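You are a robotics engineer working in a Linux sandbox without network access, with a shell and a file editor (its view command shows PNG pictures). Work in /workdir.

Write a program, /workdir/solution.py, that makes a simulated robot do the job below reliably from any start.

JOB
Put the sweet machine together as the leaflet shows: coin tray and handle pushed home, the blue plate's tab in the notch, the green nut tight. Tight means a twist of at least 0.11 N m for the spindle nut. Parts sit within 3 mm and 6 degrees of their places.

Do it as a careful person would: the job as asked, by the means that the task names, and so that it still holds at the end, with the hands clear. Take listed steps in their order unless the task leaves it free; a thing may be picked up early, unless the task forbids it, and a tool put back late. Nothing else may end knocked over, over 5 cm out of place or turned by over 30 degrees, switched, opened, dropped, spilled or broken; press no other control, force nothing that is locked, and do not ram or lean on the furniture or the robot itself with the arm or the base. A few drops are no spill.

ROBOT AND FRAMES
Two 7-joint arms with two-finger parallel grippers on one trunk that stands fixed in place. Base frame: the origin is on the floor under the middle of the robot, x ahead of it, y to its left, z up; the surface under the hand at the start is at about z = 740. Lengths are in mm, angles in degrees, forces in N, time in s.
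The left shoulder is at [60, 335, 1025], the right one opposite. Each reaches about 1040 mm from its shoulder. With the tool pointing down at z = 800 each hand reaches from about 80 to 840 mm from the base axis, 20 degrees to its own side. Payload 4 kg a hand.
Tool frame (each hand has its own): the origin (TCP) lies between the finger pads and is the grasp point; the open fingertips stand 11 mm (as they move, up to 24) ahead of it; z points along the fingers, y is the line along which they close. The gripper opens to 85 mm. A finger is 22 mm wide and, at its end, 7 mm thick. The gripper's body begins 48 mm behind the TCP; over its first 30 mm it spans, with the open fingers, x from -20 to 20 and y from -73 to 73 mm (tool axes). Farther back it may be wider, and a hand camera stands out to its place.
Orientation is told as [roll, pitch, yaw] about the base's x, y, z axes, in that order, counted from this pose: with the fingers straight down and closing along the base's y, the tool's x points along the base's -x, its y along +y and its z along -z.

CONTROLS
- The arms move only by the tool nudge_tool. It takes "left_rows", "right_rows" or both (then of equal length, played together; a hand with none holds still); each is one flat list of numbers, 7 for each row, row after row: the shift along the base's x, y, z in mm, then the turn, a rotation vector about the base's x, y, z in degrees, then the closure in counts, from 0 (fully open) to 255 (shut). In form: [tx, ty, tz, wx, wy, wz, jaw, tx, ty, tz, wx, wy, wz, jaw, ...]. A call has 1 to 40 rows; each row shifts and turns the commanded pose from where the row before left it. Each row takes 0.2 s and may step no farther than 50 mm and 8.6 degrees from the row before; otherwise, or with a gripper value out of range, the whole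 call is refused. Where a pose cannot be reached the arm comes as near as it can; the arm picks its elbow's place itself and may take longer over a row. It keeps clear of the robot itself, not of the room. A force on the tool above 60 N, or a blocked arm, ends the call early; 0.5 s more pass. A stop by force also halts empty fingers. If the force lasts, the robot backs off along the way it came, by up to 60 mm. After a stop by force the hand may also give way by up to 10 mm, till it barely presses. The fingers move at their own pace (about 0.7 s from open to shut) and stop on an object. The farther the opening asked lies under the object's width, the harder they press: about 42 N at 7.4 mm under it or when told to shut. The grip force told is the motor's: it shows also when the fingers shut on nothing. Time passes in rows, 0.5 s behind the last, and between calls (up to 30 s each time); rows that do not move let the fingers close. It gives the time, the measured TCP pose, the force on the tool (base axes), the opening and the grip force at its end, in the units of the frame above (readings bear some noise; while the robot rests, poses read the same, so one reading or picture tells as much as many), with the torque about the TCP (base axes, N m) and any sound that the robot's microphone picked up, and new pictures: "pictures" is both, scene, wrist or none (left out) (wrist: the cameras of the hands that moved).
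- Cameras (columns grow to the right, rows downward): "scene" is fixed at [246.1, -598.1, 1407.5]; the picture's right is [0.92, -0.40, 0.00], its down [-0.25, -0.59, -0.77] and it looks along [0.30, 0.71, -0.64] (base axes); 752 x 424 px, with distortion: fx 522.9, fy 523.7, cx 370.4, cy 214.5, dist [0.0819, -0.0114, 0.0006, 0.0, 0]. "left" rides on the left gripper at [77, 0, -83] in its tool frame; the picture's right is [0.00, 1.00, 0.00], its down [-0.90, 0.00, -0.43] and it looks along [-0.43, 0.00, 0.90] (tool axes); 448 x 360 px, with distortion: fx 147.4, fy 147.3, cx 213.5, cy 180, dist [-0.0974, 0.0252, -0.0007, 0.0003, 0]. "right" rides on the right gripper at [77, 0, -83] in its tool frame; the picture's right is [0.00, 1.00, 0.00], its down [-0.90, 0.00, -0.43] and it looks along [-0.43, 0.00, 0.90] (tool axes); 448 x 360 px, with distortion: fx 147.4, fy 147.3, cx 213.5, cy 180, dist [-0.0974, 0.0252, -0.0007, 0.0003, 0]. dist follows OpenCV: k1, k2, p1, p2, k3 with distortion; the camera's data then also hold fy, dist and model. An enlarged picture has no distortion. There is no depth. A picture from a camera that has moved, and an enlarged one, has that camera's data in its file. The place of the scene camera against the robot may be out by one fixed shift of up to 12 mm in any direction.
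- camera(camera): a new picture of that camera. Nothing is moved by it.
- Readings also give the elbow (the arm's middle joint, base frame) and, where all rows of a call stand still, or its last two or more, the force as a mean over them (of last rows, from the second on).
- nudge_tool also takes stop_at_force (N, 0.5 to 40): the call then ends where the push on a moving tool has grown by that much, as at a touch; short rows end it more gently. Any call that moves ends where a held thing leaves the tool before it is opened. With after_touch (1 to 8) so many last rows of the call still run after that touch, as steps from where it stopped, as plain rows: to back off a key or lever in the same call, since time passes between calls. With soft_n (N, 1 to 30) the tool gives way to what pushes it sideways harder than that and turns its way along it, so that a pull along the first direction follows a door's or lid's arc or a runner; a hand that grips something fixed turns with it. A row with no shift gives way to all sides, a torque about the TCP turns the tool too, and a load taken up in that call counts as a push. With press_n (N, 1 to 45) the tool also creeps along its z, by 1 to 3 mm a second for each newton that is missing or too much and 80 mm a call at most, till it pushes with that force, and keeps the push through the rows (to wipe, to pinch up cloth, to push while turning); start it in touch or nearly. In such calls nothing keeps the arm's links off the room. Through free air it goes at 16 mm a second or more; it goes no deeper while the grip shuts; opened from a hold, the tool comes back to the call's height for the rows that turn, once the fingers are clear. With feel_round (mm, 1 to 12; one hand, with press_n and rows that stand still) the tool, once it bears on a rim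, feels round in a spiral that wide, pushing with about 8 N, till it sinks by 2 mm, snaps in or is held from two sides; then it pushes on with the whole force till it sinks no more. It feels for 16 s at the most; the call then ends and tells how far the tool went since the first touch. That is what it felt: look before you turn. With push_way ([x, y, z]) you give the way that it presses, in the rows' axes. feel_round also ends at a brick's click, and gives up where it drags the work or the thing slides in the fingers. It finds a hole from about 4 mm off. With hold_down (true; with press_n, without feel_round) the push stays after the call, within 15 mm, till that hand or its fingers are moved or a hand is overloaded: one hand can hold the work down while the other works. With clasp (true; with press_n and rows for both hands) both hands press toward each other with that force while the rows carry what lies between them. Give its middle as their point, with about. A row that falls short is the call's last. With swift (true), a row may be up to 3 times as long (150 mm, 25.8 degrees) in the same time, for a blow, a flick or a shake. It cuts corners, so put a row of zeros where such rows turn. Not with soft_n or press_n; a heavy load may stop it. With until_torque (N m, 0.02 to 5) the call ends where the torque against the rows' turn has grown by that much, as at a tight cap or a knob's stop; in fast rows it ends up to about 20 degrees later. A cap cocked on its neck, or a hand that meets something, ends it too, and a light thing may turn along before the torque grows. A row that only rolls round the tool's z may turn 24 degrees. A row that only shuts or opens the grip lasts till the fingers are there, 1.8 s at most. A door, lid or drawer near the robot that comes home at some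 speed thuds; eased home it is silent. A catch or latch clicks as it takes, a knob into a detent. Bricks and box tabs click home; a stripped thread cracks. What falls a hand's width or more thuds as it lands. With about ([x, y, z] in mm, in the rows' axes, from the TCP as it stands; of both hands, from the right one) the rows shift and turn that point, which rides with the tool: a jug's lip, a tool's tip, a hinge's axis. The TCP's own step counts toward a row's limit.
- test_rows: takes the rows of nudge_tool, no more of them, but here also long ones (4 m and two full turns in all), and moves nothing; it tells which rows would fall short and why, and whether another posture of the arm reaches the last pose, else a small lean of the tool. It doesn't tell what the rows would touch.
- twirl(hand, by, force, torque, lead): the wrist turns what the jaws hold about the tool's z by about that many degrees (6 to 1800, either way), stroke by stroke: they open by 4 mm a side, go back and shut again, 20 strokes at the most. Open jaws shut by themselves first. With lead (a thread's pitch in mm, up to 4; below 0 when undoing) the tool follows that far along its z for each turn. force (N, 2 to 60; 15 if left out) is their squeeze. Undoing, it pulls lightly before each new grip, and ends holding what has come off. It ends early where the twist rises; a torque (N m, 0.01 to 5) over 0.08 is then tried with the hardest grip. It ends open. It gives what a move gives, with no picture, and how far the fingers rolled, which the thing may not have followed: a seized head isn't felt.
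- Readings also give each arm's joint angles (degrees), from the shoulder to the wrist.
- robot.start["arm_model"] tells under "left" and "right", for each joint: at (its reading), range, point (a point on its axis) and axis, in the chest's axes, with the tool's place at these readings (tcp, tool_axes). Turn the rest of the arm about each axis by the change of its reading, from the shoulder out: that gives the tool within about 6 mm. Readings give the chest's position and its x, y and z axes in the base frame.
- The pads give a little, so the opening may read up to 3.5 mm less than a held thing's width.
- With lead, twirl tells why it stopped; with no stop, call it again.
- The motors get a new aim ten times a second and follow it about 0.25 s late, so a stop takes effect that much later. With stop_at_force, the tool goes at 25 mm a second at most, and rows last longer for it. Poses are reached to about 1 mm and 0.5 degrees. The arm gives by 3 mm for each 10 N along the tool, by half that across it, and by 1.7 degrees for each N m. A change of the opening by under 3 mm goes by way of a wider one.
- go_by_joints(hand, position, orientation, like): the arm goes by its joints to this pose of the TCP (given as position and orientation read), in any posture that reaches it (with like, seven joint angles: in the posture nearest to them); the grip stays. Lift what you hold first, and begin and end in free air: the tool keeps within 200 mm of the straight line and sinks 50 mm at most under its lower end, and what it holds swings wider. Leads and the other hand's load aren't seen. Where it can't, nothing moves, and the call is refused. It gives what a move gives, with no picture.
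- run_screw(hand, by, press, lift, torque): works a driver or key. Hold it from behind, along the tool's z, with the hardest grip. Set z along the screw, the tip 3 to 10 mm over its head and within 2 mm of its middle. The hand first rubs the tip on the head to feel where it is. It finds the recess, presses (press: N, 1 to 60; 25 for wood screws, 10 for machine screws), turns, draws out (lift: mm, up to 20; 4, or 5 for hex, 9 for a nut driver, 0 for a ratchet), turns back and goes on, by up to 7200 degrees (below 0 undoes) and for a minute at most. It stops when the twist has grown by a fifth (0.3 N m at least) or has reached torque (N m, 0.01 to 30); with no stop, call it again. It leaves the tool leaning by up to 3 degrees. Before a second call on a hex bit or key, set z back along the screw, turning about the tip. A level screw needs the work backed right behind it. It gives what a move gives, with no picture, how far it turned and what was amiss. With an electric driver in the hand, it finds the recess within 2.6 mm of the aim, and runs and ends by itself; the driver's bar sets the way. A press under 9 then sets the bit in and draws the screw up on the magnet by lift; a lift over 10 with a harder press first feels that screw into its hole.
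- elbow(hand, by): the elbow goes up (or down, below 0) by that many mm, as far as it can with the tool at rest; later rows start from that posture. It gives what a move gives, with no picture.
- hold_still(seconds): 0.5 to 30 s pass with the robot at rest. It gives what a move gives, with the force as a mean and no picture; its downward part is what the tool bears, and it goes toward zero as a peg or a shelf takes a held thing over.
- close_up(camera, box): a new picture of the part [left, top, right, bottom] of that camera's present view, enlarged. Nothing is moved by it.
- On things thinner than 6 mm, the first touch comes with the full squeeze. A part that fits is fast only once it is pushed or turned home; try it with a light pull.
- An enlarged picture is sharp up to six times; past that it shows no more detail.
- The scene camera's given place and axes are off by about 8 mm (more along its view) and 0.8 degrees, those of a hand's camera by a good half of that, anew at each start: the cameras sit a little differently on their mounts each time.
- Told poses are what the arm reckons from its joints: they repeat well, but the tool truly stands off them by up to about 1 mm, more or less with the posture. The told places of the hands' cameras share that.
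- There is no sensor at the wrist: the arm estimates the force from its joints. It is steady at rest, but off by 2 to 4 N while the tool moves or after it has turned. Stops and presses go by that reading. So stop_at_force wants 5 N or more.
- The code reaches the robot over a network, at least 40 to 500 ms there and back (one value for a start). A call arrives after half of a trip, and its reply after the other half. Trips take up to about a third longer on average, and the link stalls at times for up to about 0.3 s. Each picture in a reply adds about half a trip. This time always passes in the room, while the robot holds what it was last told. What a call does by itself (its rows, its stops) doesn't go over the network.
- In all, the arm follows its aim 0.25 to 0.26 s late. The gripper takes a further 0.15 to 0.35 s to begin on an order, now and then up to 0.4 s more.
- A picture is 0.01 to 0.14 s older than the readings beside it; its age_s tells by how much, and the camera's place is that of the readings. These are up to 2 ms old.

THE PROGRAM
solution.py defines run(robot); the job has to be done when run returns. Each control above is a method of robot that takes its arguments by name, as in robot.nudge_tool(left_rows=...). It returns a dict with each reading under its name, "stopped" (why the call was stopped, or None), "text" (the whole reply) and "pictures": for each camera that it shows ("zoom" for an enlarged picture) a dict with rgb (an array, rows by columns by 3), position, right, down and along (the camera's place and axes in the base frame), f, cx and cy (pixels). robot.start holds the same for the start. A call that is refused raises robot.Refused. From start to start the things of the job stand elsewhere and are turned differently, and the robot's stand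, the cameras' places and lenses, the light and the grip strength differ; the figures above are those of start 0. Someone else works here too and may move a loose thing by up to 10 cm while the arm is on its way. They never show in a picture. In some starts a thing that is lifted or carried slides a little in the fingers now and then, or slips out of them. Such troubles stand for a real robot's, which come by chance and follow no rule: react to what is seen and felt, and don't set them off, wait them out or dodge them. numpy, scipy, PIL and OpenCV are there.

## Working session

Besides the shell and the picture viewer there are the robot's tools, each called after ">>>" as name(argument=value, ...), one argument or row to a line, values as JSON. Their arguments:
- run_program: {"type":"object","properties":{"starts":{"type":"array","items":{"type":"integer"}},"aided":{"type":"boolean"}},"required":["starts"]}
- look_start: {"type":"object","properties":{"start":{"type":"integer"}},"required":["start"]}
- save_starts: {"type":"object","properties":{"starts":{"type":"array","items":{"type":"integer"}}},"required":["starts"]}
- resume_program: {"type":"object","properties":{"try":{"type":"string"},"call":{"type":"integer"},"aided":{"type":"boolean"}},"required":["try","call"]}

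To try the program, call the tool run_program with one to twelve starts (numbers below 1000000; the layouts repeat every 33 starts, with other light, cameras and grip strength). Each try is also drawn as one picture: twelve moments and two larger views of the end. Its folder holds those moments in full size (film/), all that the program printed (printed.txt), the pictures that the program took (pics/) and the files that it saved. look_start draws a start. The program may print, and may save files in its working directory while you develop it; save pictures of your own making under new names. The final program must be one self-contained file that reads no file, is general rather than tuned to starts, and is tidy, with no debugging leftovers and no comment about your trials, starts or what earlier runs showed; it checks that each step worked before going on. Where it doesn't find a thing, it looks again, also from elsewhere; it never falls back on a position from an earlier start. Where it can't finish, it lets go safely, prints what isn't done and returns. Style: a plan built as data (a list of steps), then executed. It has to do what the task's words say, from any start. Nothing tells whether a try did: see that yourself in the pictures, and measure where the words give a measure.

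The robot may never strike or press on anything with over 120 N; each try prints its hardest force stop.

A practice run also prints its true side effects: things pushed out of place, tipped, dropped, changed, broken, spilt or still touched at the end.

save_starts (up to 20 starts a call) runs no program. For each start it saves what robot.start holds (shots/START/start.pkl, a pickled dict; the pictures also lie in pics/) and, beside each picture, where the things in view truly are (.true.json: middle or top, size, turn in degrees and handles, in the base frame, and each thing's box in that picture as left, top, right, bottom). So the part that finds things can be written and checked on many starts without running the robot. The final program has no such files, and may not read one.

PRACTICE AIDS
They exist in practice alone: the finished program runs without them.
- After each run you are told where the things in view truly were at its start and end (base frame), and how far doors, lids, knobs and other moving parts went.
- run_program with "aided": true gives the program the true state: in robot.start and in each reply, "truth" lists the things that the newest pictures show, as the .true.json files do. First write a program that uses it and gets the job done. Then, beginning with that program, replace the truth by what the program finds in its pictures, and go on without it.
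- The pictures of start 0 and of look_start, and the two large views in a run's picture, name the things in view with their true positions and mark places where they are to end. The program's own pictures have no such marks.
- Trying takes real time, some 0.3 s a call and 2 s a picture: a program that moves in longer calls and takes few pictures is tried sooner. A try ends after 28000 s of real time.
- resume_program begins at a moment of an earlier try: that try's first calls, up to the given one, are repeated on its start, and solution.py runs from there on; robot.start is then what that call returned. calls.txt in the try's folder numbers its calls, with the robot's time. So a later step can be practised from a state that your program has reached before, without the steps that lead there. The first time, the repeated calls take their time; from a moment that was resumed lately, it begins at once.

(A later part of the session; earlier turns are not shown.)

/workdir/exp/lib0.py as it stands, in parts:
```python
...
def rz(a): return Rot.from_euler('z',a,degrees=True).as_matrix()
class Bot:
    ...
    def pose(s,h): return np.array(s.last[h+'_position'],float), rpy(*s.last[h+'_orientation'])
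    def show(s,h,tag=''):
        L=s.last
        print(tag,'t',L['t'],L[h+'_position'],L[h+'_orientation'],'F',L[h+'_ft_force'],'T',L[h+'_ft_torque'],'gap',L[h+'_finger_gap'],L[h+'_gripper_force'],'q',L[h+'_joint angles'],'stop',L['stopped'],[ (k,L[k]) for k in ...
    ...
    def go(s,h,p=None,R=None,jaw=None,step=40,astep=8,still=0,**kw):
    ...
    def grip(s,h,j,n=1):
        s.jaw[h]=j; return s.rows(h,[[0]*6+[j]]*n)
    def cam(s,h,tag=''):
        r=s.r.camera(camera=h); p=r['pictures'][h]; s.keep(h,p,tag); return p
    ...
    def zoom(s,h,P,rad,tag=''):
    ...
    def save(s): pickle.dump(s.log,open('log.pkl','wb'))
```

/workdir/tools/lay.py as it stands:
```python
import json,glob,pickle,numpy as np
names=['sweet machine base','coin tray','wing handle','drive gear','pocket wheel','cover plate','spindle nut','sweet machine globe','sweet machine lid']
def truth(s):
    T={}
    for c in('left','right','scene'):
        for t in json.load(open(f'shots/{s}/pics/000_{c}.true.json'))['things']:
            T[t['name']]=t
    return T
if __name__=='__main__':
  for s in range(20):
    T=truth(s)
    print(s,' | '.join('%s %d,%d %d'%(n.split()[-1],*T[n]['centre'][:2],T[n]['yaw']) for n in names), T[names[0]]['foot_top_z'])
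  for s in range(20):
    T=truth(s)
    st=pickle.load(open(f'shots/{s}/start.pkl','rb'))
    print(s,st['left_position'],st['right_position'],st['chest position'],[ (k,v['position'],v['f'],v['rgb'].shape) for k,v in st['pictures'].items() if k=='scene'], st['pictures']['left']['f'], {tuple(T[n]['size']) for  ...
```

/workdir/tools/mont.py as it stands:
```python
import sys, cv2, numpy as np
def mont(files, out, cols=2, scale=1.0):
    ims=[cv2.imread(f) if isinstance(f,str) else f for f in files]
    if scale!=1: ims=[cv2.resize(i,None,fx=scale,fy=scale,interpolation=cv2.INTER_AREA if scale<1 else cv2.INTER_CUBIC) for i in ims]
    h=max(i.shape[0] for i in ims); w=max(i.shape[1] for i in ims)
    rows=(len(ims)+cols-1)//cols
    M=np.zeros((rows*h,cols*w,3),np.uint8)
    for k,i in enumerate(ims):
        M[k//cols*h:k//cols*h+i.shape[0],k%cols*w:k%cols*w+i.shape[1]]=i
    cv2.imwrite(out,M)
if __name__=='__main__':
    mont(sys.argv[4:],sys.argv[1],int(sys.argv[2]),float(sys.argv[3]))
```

View /workdir/tmp/a.png

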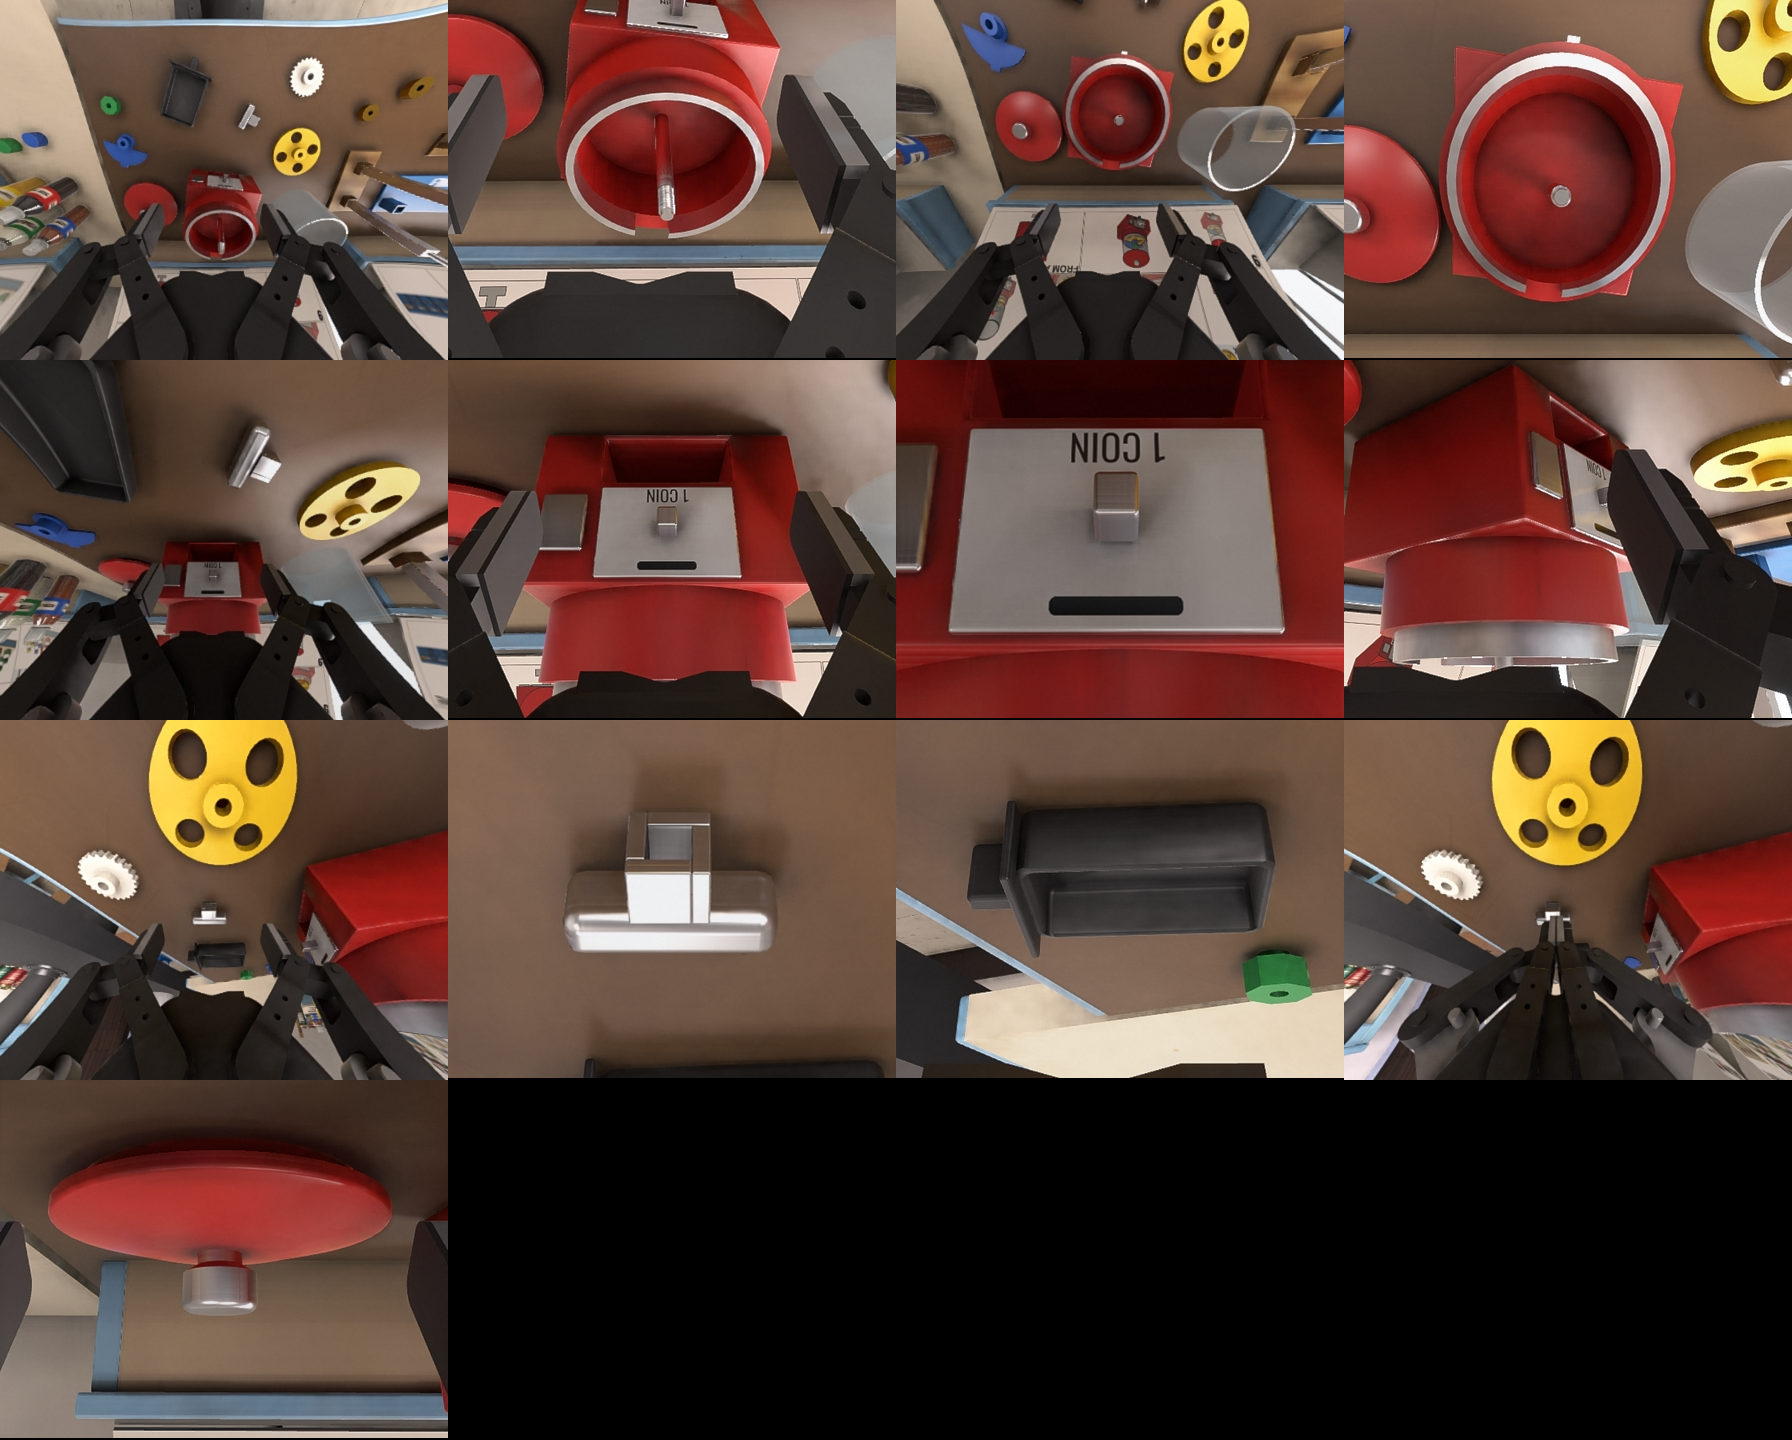

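View /workdir/tmp/b.png

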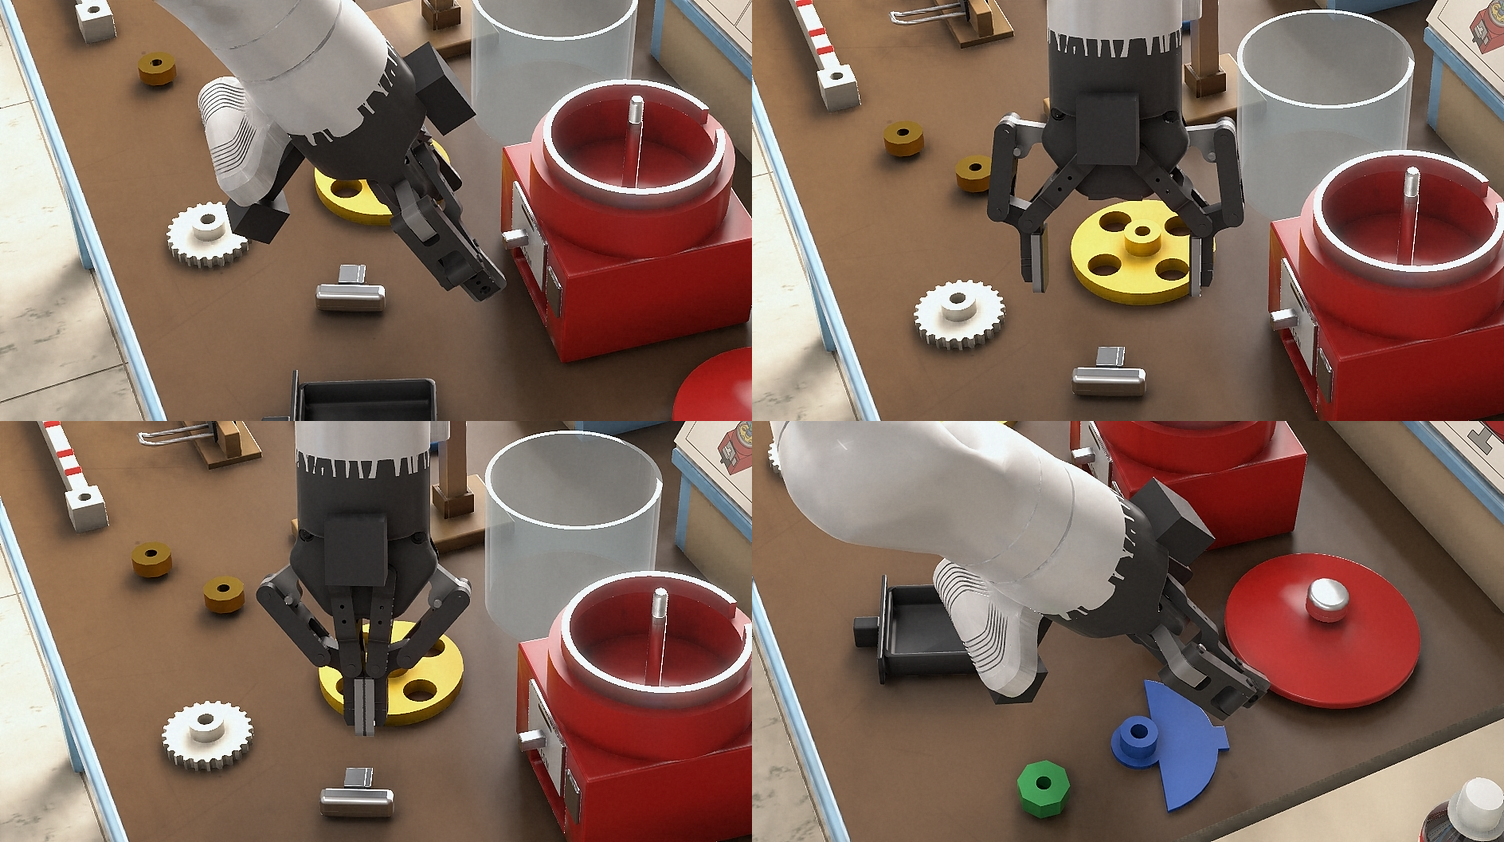

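```bash
cd /workdir; python3 -c "import matplotlib; print(matplotlib.__version__)"; cat > tools/lay2.py <<'EOF'
import sys; sys.path.insert(0,'tools')
from lay import *
import cv2
from mont import mont
ims=[]
col={'base':(0,0,220),'tray':(40,40,40),'handle':(150,150,150),'gear':(200,200,120),'wheel':(0,200,230),'plate':(220,80,0),'nut':(0,180,0),'globe':(200,160,160),'lid':(80,80,250)}
for s in range(20):
    A=[]
    for c in('left','right','scene'): A+=json.load(open(f'shots/{s}/pics/000_{c}.true.json'))['things']
    T=truth(s)
    o=np.array(T['post block']['centre'][:2])-[580,280]
    print(s,o,T['post block']['yaw'],sorted({(t['name'],*(np.array(t['centre'][:2])-o).astype(int).tolist()) for t in A if t['name'] not in names}) if s<3 else '')
    im=np.full((330,440,3),255,np.uint8)
    def px(p): p=np.array(p)-o; return (int(220-p[1]/2),int(330-(p[0]-200)/2))
    for t in A:
        n=t['name'].split()[-1] if t['name'] in names else 'x'
        a=np.radians(t['yaw']); M=np.array([[np.cos(a),-np.sin(a)],[np.sin(a),np.cos(a)]]); c=np.array(t['centre'][:2]); z=np.array(t['size'][:2])/2
        if n in('gear','wheel','nut','globe','lid'): cv2.circle(im,px(c),int(z[0]/2),col[n],2)
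        else:
            cv2.polylines(im,[np.array([px(c+M@(z*k)) for k in([1,1],[1,-1],[-1,-1],[-1,1])])],True,col.get(n,(0,100,150)),2 if n!='x' else 1)
            if n!='x': cv2.line(im,px(c),px(c+M@[0,-z[1]-10]),col[n],1)
    cv2.putText(im,f'{s} {o}',(5,15),0,.5,(0,0,0)); cv2.rectangle(im,(0,0),(439,329),(0,0,0)); ims.append(im)
mont(ims,'tmp/a.png',4,1)
EOF
python3 tools/lay2.py
```

```text
0 [0. 0.] -90.0 [('brass thumb nut', 400, 310), ('brass thumb nut', 435, 250), ('peg hook', 467, 451), ('post block', 580, 280), ('small soy sauce bottle', 585, -360), ('square post', 540, 280), ('square post', 620, 280)]
1 [0. 0.] -90.0 [('bottle cap', 482, -380), ('brass thumb nut', 400, 310), ('brass thumb nut', 435, 250), ('post block', 580, 280), ('small soy sauce bottle', 585, -360), ('square post', 540, 280), ('square post', 620, 280)]
2 [100. 100.] -90.0 [('brass thumb nut', 400, 310), ('brass thumb nut', 435, 250), ('peg hook', 467, 451), ('peg hook', 467, 517), ('post block', 580, 280), ('square post', 540, 280), ('square post', 620, 280)]
3 [ 50. -50.] -90.0 Traceback (most recent call last):
  File "<string>", line 1, in <module>
    import matplotlib; print(matplotlib.__version__)
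    ^^^^^^^^^^^^^^^^^
ModuleNotFoundError: No module named 'matplotlib'
Traceback (most recent call last):
  File "/workdir/tools/lay2.py", line 11, in <module>
    o=np.array(T['post block']['centre'][:2])-[580,280]
               ~^^^^^^^^^^^^^^
KeyError: 'post block'
```

View /workdir/tmp/a.png

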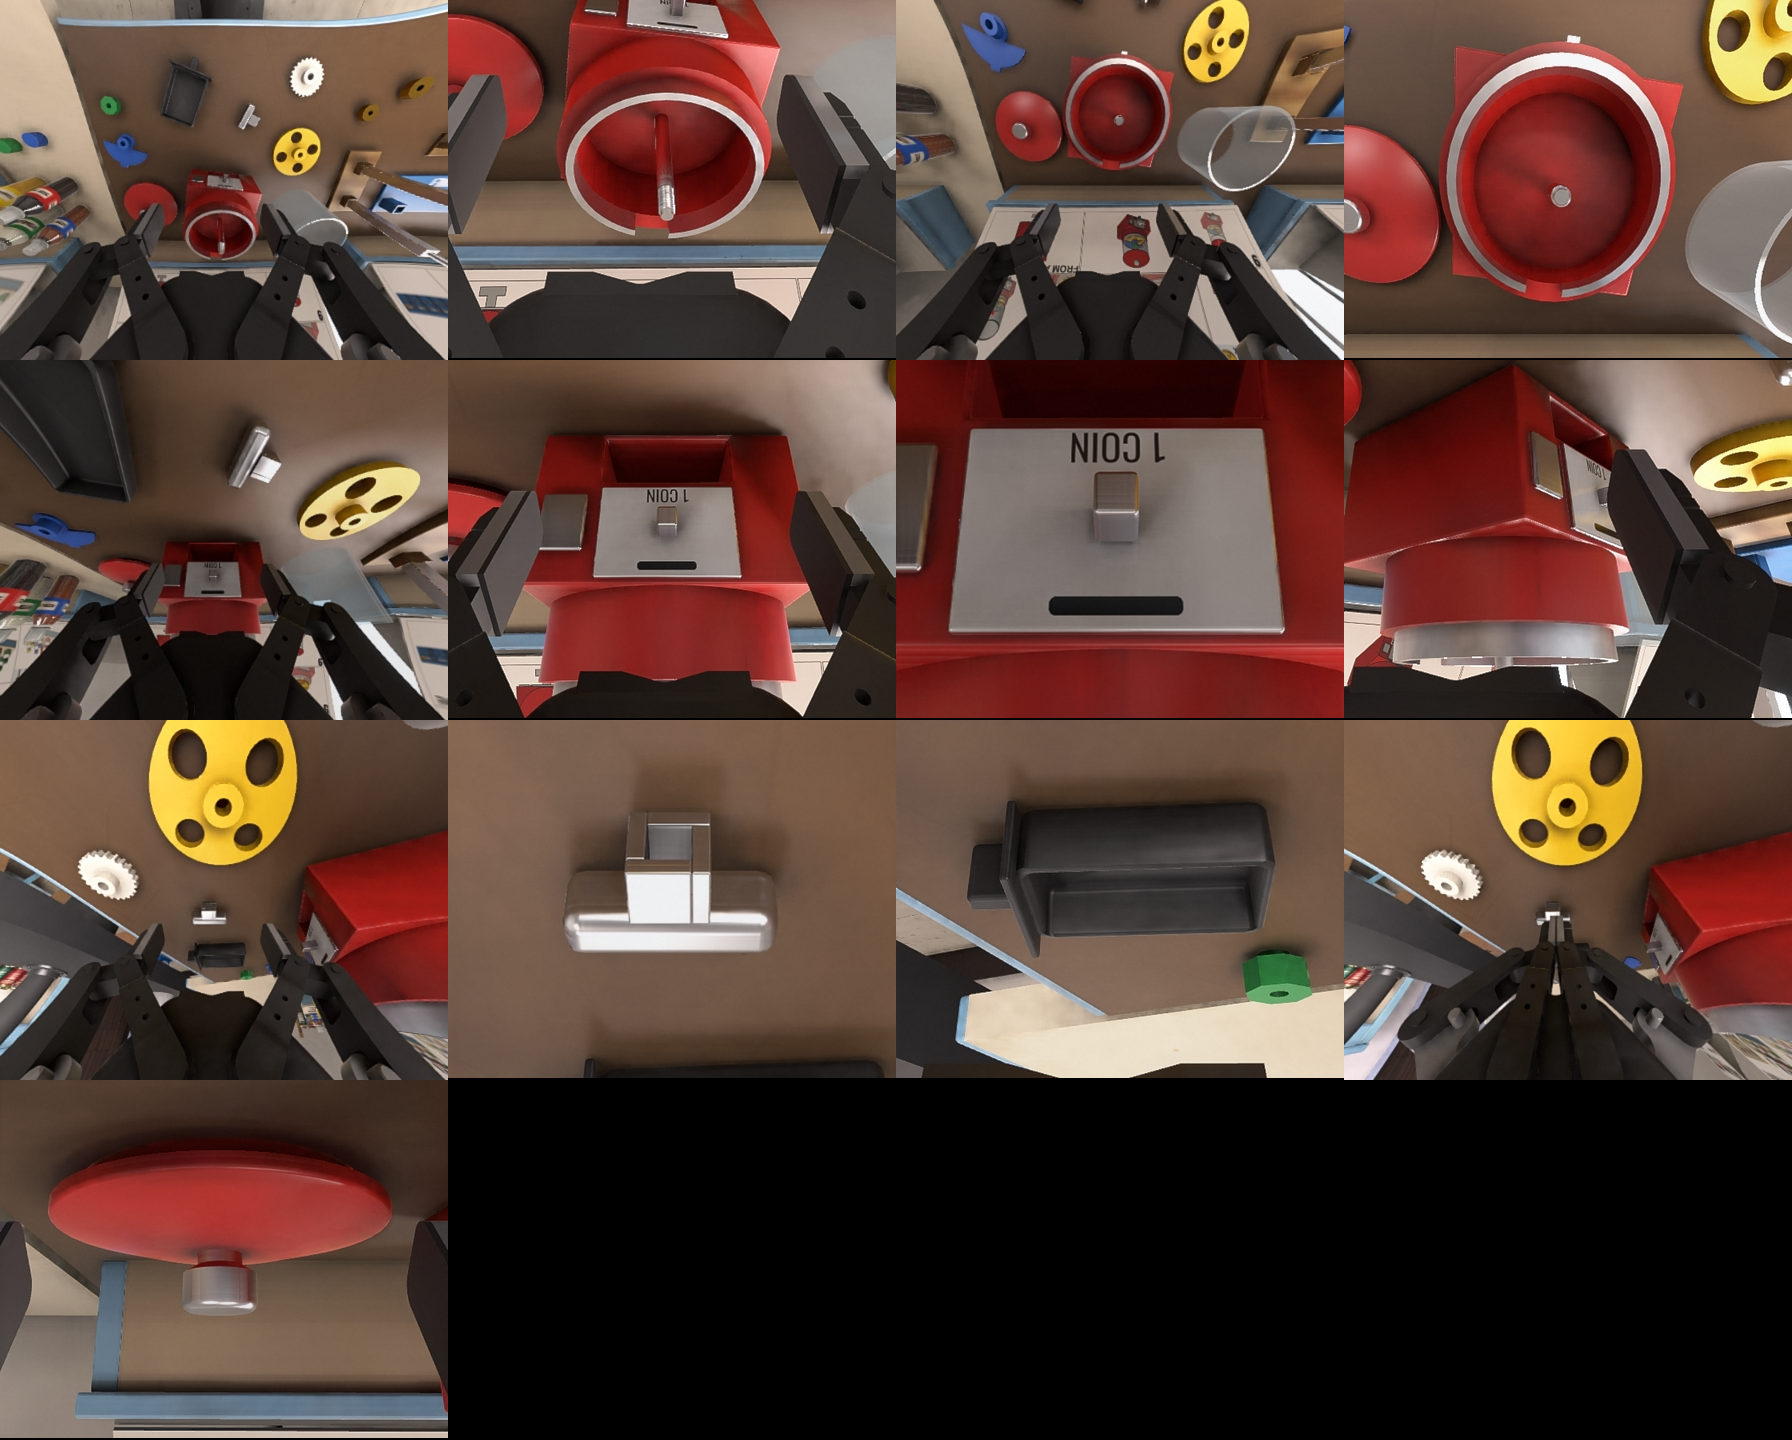

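```bash
cd /workdir; python3 - <<'EOF'
s=open('tools/lay2.py').read()
s=s.replace("o=np.array(T['post block']['centre'][:2])-[580,280]","o=np.array(T['post block']['centre'][:2])-[580,280] if 'post block' in T else np.array(T['small soy sauce bottle']['centre'][:2])-[585,-360] if 'small soy sauce bottle' in T else np.array(min(t['centre'][:2] for t in A if t['name']=='square post'))-[540,280]").replace("T['post block']['yaw'],","").replace("if s<3 else ''","if s<0 else '',end=';'")
open('tools/lay2.py','w').write(s)
EOF
python3 tools/lay2.py
```

```text
0 [0. 0.] ;1 [0. 0.] ;2 [100. 100.] ;3 [ 50. -50.] ;4 [100.  50.] ;5 [  0. -50.] ;6 [ 0. 50.] ;7 [ 50. -50.] ;8 [100.   0.] ;9 [  0. 100.] ;10 [50. 50.] ;11 [0. 0.] ;12 [ 50. -50.] ;13 [100.  50.] ;14 [ 50. 100.] ;15 [100.   0.] ;16 [100.  50.] ;17 [ 50. 150.] ;18 [0. 0.] ;19 [ 50. 150.] ;
```

View /workdir/tmp/a.png

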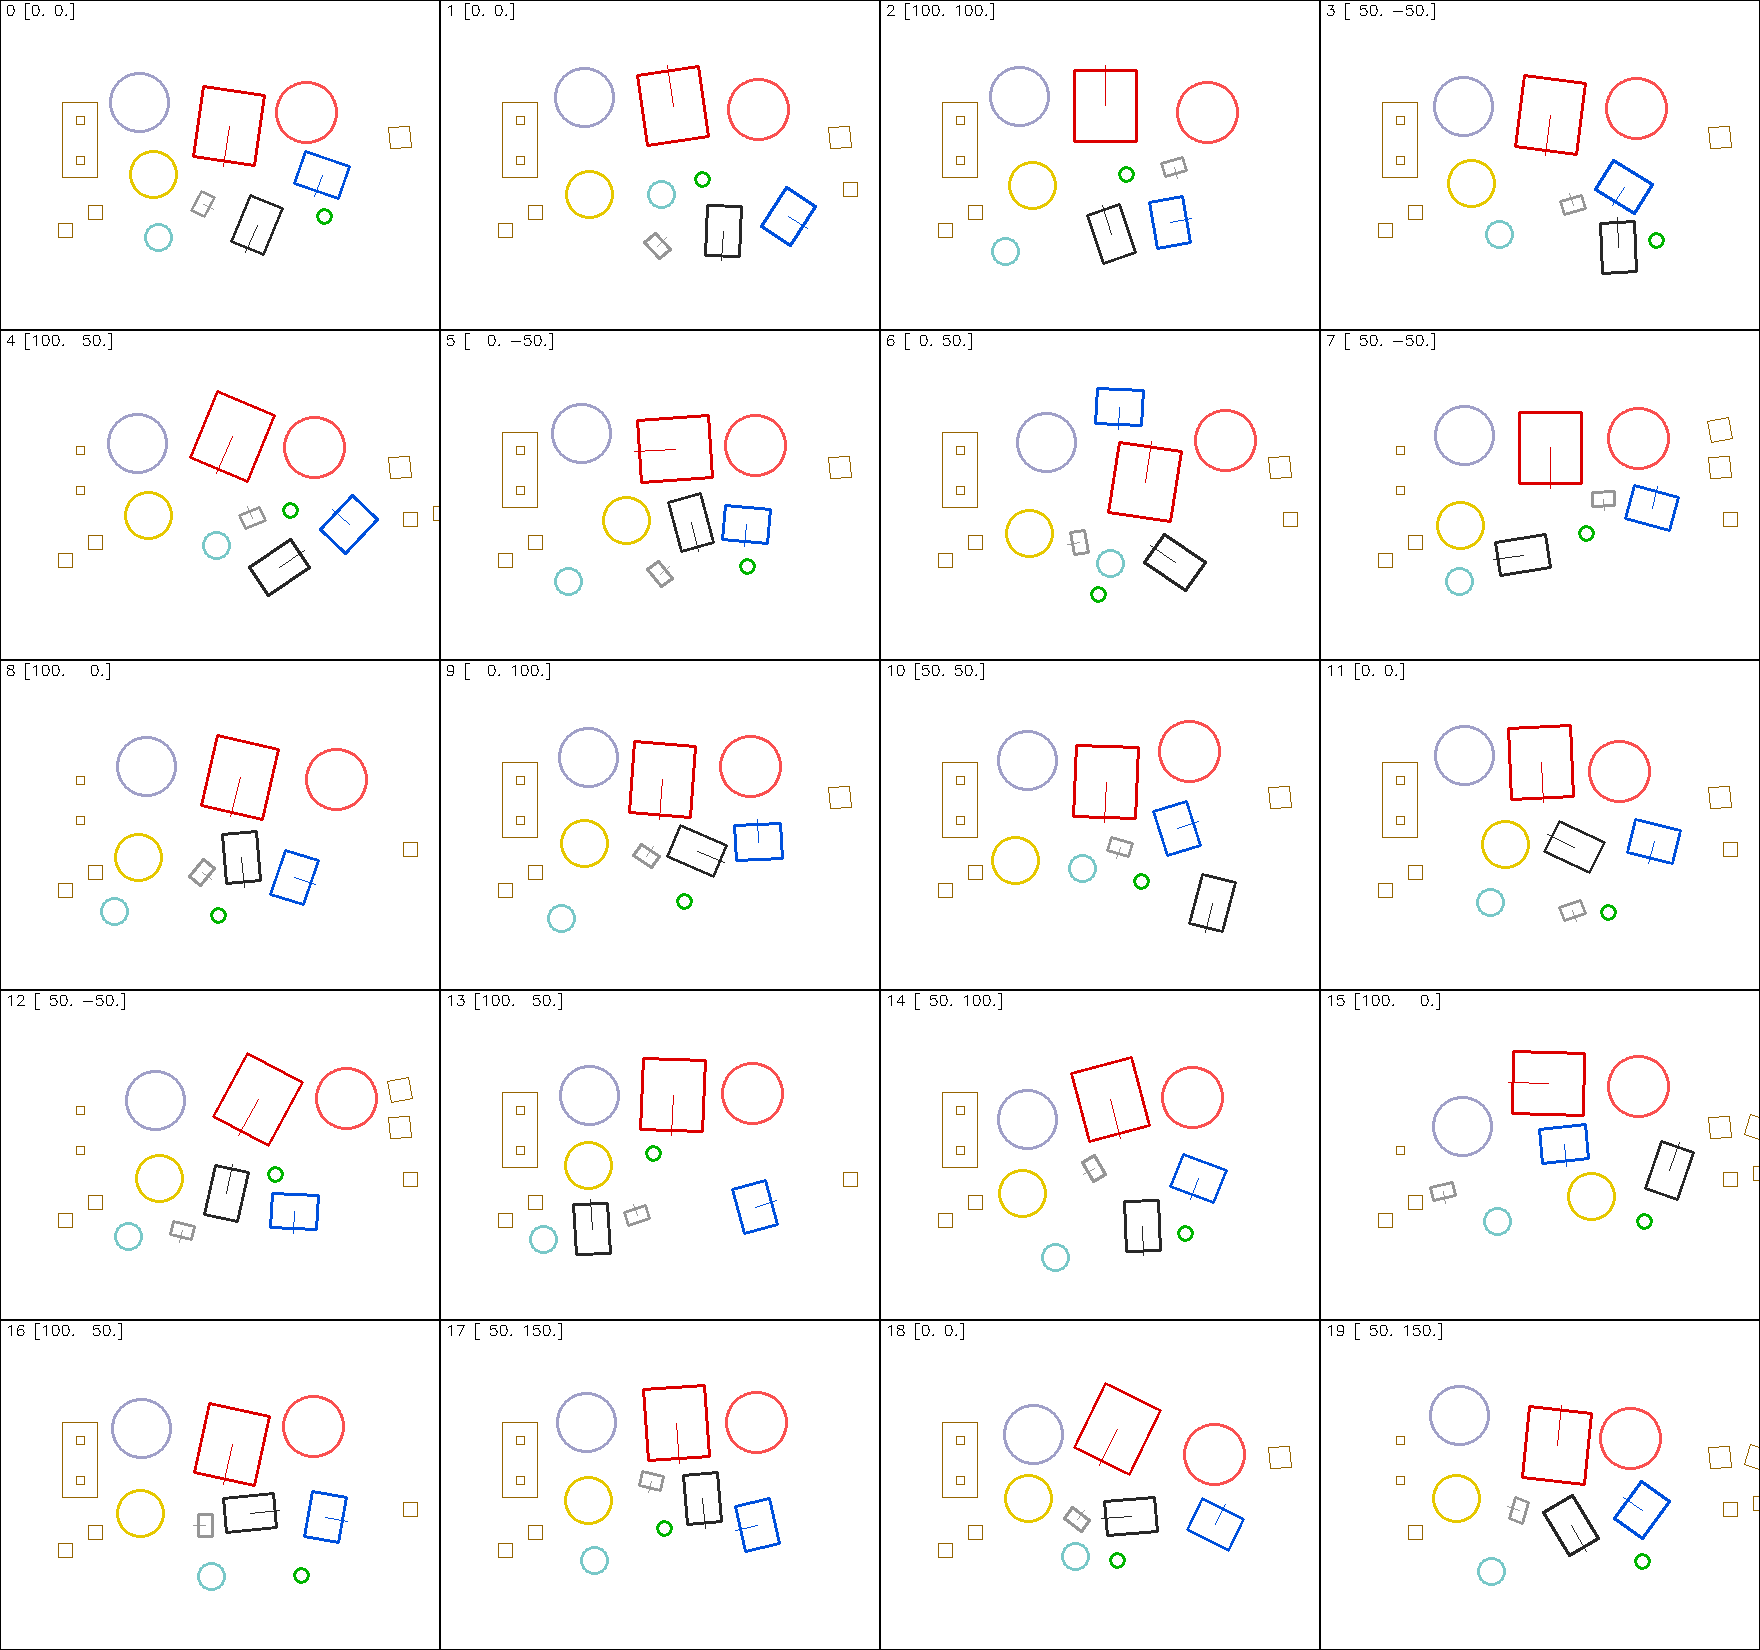

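```bash
cd /workdir; cat >> exp/lib0.py <<'EOF'
def ht(head,tilt=0):
    # camera stands out toward head; fingers lean toward head by tilt
    return rz(head)@Rot.from_euler('y',-tilt,degrees=True).as_matrix()@np.diag([1.,-1,-1])
def head_of(R): return np.degrees(np.arctan2(R[0,1],-R[1,1]))
def tilt_of(R): return np.degrees(np.arcsin(R[2,0]))
def goh(b,h,p,head,tilt=0,**kw):
    p0,Rn=b.pose(h); p=np.array(p,float)
    if not hasattr(b,'head'): b.head={}
    h0=head_of(Rn); ref=b.head.get(h,(20 if h=='right' else -20)+b.last[h+'_joint angles'][6]+0.5*b.last[h+'_joint angles'][4]); h0=ref+(h0-ref+180)%360-180; t0=tilt_of(Rn)
    n=int(max(1,np.ceil(np.linalg.norm(p-p0)/40),np.ceil(np.hypot(head-h0,tilt-t0)/7.5)))
    rows=[];Rp=Rn
    for i in range(1,n+1):
        R=ht(h0+(head-h0)*i/n,t0+(tilt-t0)*i/n); rows.append([*((p-p0)/n),*Rot.from_matrix(R@Rp.T).as_rotvec(degrees=True),b.jaw[h]]); Rp=R
    rows+=[[0]*6+[b.jaw[h]]]*4
    for i in range(0,len(rows),40): b.rows(h,rows[i:i+40],**kw)
    b.head[h]=head
EOF
cat > exp/e2.py <<'EOF'
def run(robot):
    b=Bot(robot); t0=time.time()
    h='right'
    def shot(name,P,rad,head,tilt,back,up,h='right'):
        d=rz(head)@[1,0,0]
        goh(b,h,np.array(P)-back*d+[0,0,up],head,tilt); b.show(h,name); b.zoom(h,P,rad,name)
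    b.go('left',[350,420,1100])
    goh(b,h,[480,0,960],150)
    W=[512,133,750]
    for hd,tl,bk,up in((150,0,30,110),(60,0,30,110),(-30,0,30,110),(-120,0,30,110),(-120,0,0,30),(30,30,20,30),(150,0,0,30)):
        shot('wheel',W,58,hd,tl,bk,up)
    for name,P,rad in(('gear',[385,124,748],35),('handle',[452,34,748],28),('tray',[410,-74,752],62),('nut',[427,-208,748],22),('plate',[510,-204,745],55)):
        L=((150,0,0,40),(60,0,70,40),(-30,0,0,40),(-120,0,0,40))
        if abs(b.head[h]-150)>1: L=L[::-1]
        for hd,tl,bk,up in L: shot(name,P,rad,hd,tl,bk,up)
    goh(b,h,[510,-204,900],-120)
    for hd,tl,bk,up in((-120,0,0,110),(0,0,70,90),(170,-20,90,60)): shot('lid',[636,-172,755],70,hd,tl,bk,up)
    goh(b,h,[500,-100,930],170,-10)
    B=[617,-19,830]
    for hd,tl,bk,up in((172,-20,-90,90),(172,0,0,95),(90,0,0,95),(0,0,70,95),(0,0,0,95),(-90,0,0,95)): shot('base',B,100,hd,tl,bk,up)
    b.zoom(h,[617,-19,880],15,'base')
    goh(b,h,[500,-20,930],-8,20)
    goh(b,h,[510,-5,830],-8,40); b.show(h); b.zoom(h,[560,-12,800],50,'base'); b.cam(h,'full');b.zoom('scene',[470,-5,870],120,'gripper')
    goh(b,h,[450,-200,1050],-8,0);b.zoom('scene',[450,-200,1130],130,'gripper')
    b.grip(h,255);b.zoom('scene',[450,-200,1130],130,'gripper')
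    h='left'
    goh(b,h,[500,160,980],170)
    for hd,tl,bk,up in((170,-20,-110,130),(90,0,70,170),(0,0,70,150),(-90,0,0,170)): shot('globe',[656,162,800],90,hd,tl,bk,up,'left')
    b.save(); print(time.time()-t0)
EOF
sed -i 's/(170,-20,90,60)/(170,-20,-90,60)/' exp/e2.py; cat exp/lib0.py exp/e2.py > solution.py
```

```text
(no output)
```

>>> run_program(
  starts=[0],
  aided=true,
)

```text
start 0: the program ran to its end; ended at 157 s after 95 calls; force stops 0; side effects: none; picture: runs/004_start0/film.png
truly, at the start (base frame, mm): sweet machine base middle [608.0, -18.0, 813.0], turned -98.0 degrees; coin tray middle [410.0, -74.0, 753.0], turned -112.0 degrees; wing handle middle [452.0, 34.0, 748.0], turned -26.0 degrees; drive gear middle [385.0, 124.0, 749.0], turned -126.0 degrees; pocket wheel middle [512.0, 133.0, 751.0], turned -75.0 degrees; cover plate middle [510.0, -204.0, 747.0], turned -109.0 degrees; sweet machine globe middle [656.0, 162.0, 790.0], turned -91.0 degrees; sweet machine lid middle [636.0, -172.0, 761.0], turned -178.0 degrees; spindle nut middle [427.0, -208.0, 748.0], turned -76.0 degrees; square post middle [540.0, 280.0, 841.0], turned -90.0 degrees; square post middle [620.0, 280.0, 841.0], turned -90.0 degrees; brass thumb nut middle [435.0, 250.0, 748.0], turned 90.0 degrees; brass thumb nut middle [400.0, 310.0, 748.0], turned 90.0 degrees; post block middle [580.0, 280.0, 754.0], turned -90.0 degrees; small soy sauce bottle middle [585.0, -360.0, 801.0], turned 3.0 degrees; peg hook middle [467.0, 451.0, 769.0], turned -90.0 degrees
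truly, at the end (base frame, mm): sweet machine base middle [608.0, -18.0, 813.0], turned -98.0 degrees; coin tray middle [410.0, -74.0, 753.0], turned -112.0 degrees; wing handle middle [452.0, 34.0, 748.0], turned -26.0 degrees; drive gear middle [385.0, 124.0, 749.0], turned -126.0 degrees; pocket wheel middle [512.0, 133.0, 751.0], turned -75.0 degrees; cover plate middle [510.0, -204.0, 747.0], turned -109.0 degrees; sweet machine globe middle [656.0, 162.0, 790.0], turned -91.0 degrees; sweet machine lid middle [636.0, -172.0, 761.0], turned -178.0 degrees; spindle nut middle [427.0, -208.0, 748.0], turned -76.0 degrees; square post middle [620.0, 280.0, 841.0], turned -90.0 degrees; square post middle [540.0, 280.0, 841.0], turned -90.0 degrees; post block middle [580.0, 280.0, 754.0], turned -90.0 degrees; sweet machine leaflet middle [849.0, -16.0, 953.0], turned -90.0 degrees; brass thumb nut middle [435.0, 250.0, 748.0], turned 90.0 degrees; small soy sauce bottle middle [585.0, -360.0, 801.0], turned 3.0 degrees; brass thumb nut middle [400.0, 310.0, 748.0], turned 90.0 degrees
.6, -41.3, 47.6, 33.7, 84.7, 45.3] stop None [("right joints allow a turn about the tool's z of", [240.0, -140.0])]
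base t 131.3 [546.2, -18.5, 925.1] [0.0, 0.2, 179.9] F [-4.4, 4.0, -1.6] T [-0.21, -0.93, -0.13] gap 85.2 0.0 q [20.8, 44.2, -24.2, 67.0, 17.6, 72.2, -44.3] stop None [("right joints allow a turn about the tool's z of", [170.0, -240.0])]
base t 133.1 [616.2, -19.3, 925.3] [0.0, 0.2, 179.9] F [-4.4, 3.9, -3.2] T [-0.21, -0.83, -0.22] gap 85.2 0.1 q [21.1, 52.9, -22.4, 48.5, 18.1, 81.1, -38.0] stop None [("right joints allow a turn about the tool's z of", [150.0, -230.0])]
base t 136.9 [618.1, -19.1, 924.7] [-0.3, -0.1, 90.3] F [-2.9, 4.5, -0.5] T [-0.42, -0.61, -0.27] gap 85.2 0.0 q [27.2, 51.4, -4.8, 48.7, 3.9, 79.8, -120.7] stop None [("right joints allow a turn about the tool's z of", [60.0, -320.0])]
 t 142.9 [510.2, -4.6, 829.5] [0.6, 40.0, 172.5] F [-2.9, 3.0, -2.5] T [-0.17, -0.71, -0.39] gap 85.2 0.0 q [74.5, 44.5, 30.2, 109.3, 53.4, 18.4, -112.7] stop None [("right joints allow a turn about the tool's z of", [170.0, -300.0])]
globe t 153.2 [547.1, 181.3, 930.1] [-0.3, -20.1, -10.3] F [-1.0, 0.8, 0.4] T [-0.04, -0.05, 0.01] gap 85.2 0.0 q [-21.4, 35.6, -60.7, 105.0, 53.8, 47.2, 126.4] stop None [("left joints allow a turn about the tool's z of", [60.0, -360.0])]
globe t 155.8 [612.7, 128.0, 953.1] [-0.1, -8.0, -58.1] F [-0.9, 3.7, -1.2] T [-0.61, -0.14, 0.0] gap 85.2 0.0 q [-7.6, 81.9, -120.9, 69.3, 93.9, 113.7, 175.5] stop None [('left hand out of reach, approached as far as the arm can', 'row 7 (row 7: joint 7 at its end (1 is at the shoulder); short by 5.0 mm and 3.0 degrees)'), ("left joints allow a turn about the tool's z of", [0.0, -350.0])]
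globe t 156.6 [613.1, 127.9, 953.5] [0.2, -8.0, -58.0] F [-0.1, 4.1, -1.6] T [-0.61, -0.04, -0.06] gap 85.2 0.0 q [-7.6, 81.8, -120.7, 69.4, 94.0, 113.6, 175.3] stop None [('left hand out of reach, approached as far as the arm can', 'row 1 (row 1: joint 7 at its end (1 is at the shoulder); short by 3.0 mm and 7.0 degrees)'), ("left joints allow a turn about the tool's z of", [0.0, -350.0])]
globe t 157.4 [613.1, 127.9, 953.6] [0.2, -8.0, -58.0] F [0.3, 3.8, -1.8] T [-0.53, 0.0, -0.11] gap 85.2 0.0 q [-7.6, 81.8, -120.7, 69.4, 94.0, 113.6, 175.3] stop None [('left hand out of reach, approached as far as the arm can', 'row 1 (row 1: joint 7 at its end (1 is at the shoulder); short by 2.0 mm and 7.0 degrees)'), ("left joints allow a turn about the tool's z of", [0.0, -350.0])]
88.49314522743225
```

```bash
cd /workdir; cut -c1-60,120-200 runs/004_start0/printed.txt | head -12; python3 - <<'EOF'
import pickle,sys,cv2
sys.path.insert(0,'tools')
from mont import mont
L=pickle.load(open('runs/004_start0/log.pkl','rb'))
ims=[]
for i,l in enumerate(L):
    im=l['pic']['rgb'][...,::-1].copy(); cv2.putText(im,str(i),(5,25),0,.9,(0,255,0),2)
    if l['hand']!='scene': ims.append(im)
mont(ims,'tmp/a.png',7,.55)
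mont([l['pic']['rgb'][...,::-1] for l in L if l['hand']=='scene'],'tmp/b.png',2,1)
print([t for t in L[-1]['read']['truth'] if 'leaf' in t['name']])
EOF
```

```text
wheel t 8.8 [537.9, 117.7, 860.1] [-0.1, -0.1, -30.0] F [-1.61.6, -37.6, 47.8, 33.3, 78.7, 91.8] stop None [("right joints allow a turn about
wheel t 12.6 [497.4, 107.4, 860.5] [-0.1, -0.1, -119.9] F [-9, 53.1, -20.7, 60.3, 17.5, 69.4, 5.1] stop None [("right joints allow a turn abo
wheel t 16.6 [486.0, 147.0, 859.9] [0.0, -0.1, 150.3] F [-4.4.3, 0.3, 54.3, -0.4, 71.3, -77.6] stop None [("right joints allow a turn about t
wheel t 20.6 [527.0, 160.0, 859.8] [0.1, 0.2, 59.5] F [-1.5,.5, 18.8, 39.8, -16.7, 80.6, -160.2] stop None [("right joints allow a turn about
wheel t 22.7 [512.5, 132.0, 780.0] [0.1, 0.2, 60.0] F [-1.4,1.0, 16.3, 56.5, -15.8, 64.6, -157.0] stop None [("right joints allow a turn abou
wheel t 28.3 [495.4, 124.0, 780.2] [-0.1, 29.9, -150.0] F [-, 47.3, 8.3, 99.4, 39.7, 7.4, -60.6] stop None [("right joints allow a turn about
wheel t 33.1 [512.6, 132.3, 780.3] [0.2, 0.1, -29.8] F [-2.2.3, -55.9, 55.2, 54.1, 75.1, 78.9] stop None [("right joints allow a turn about t
gear t 35.3 [385.2, 123.6, 788.0] [-0.3, -0.1, -30.0] F [0.4.1, -56.2, 79.4, 54.1, 66.4, 59.1] stop None [("right joints allow a turn about t
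gear t 39.1 [350.3, 64.4, 787.8] [0.2, -0.2, -120.0] F [-3.149.3, -37.7, 95.5, 38.2, 48.9, -25.2] stop None [("right joints allow a turn abou
gear t 43.1 [385.4, 124.2, 787.5] [0.0, 0.0, 149.9] F [-4.7,6, -15.6, 80.5, 15.4, 51.1, -95.7] stop None [("right joints allow a turn about t
gear t 47.0 [385.2, 124.0, 788.0] [0.0, 0.0, 60.3] F [-0.7, 2, 10.9, 81.4, -10.7, 50.4, -166.0] stop None [("right joints allow a turn about 
handle t 49.0 [452.2, 33.4, 787.9] [-0.1, 0.1, 60.0] F [-1.347.1, 14.0, 86.9, -13.6, 47.7, -152.1] stop None [("right joints allow a turn abo
[{'name': 'sweet machine leaflet', 'centre': [849.0, -16.0, 953.0], 'size': [420.0, 193.0, 265.0], 'yaw': -90.0, 'tilt': 0, 'foot_top_z': [820.0, 1085.0]}]
```

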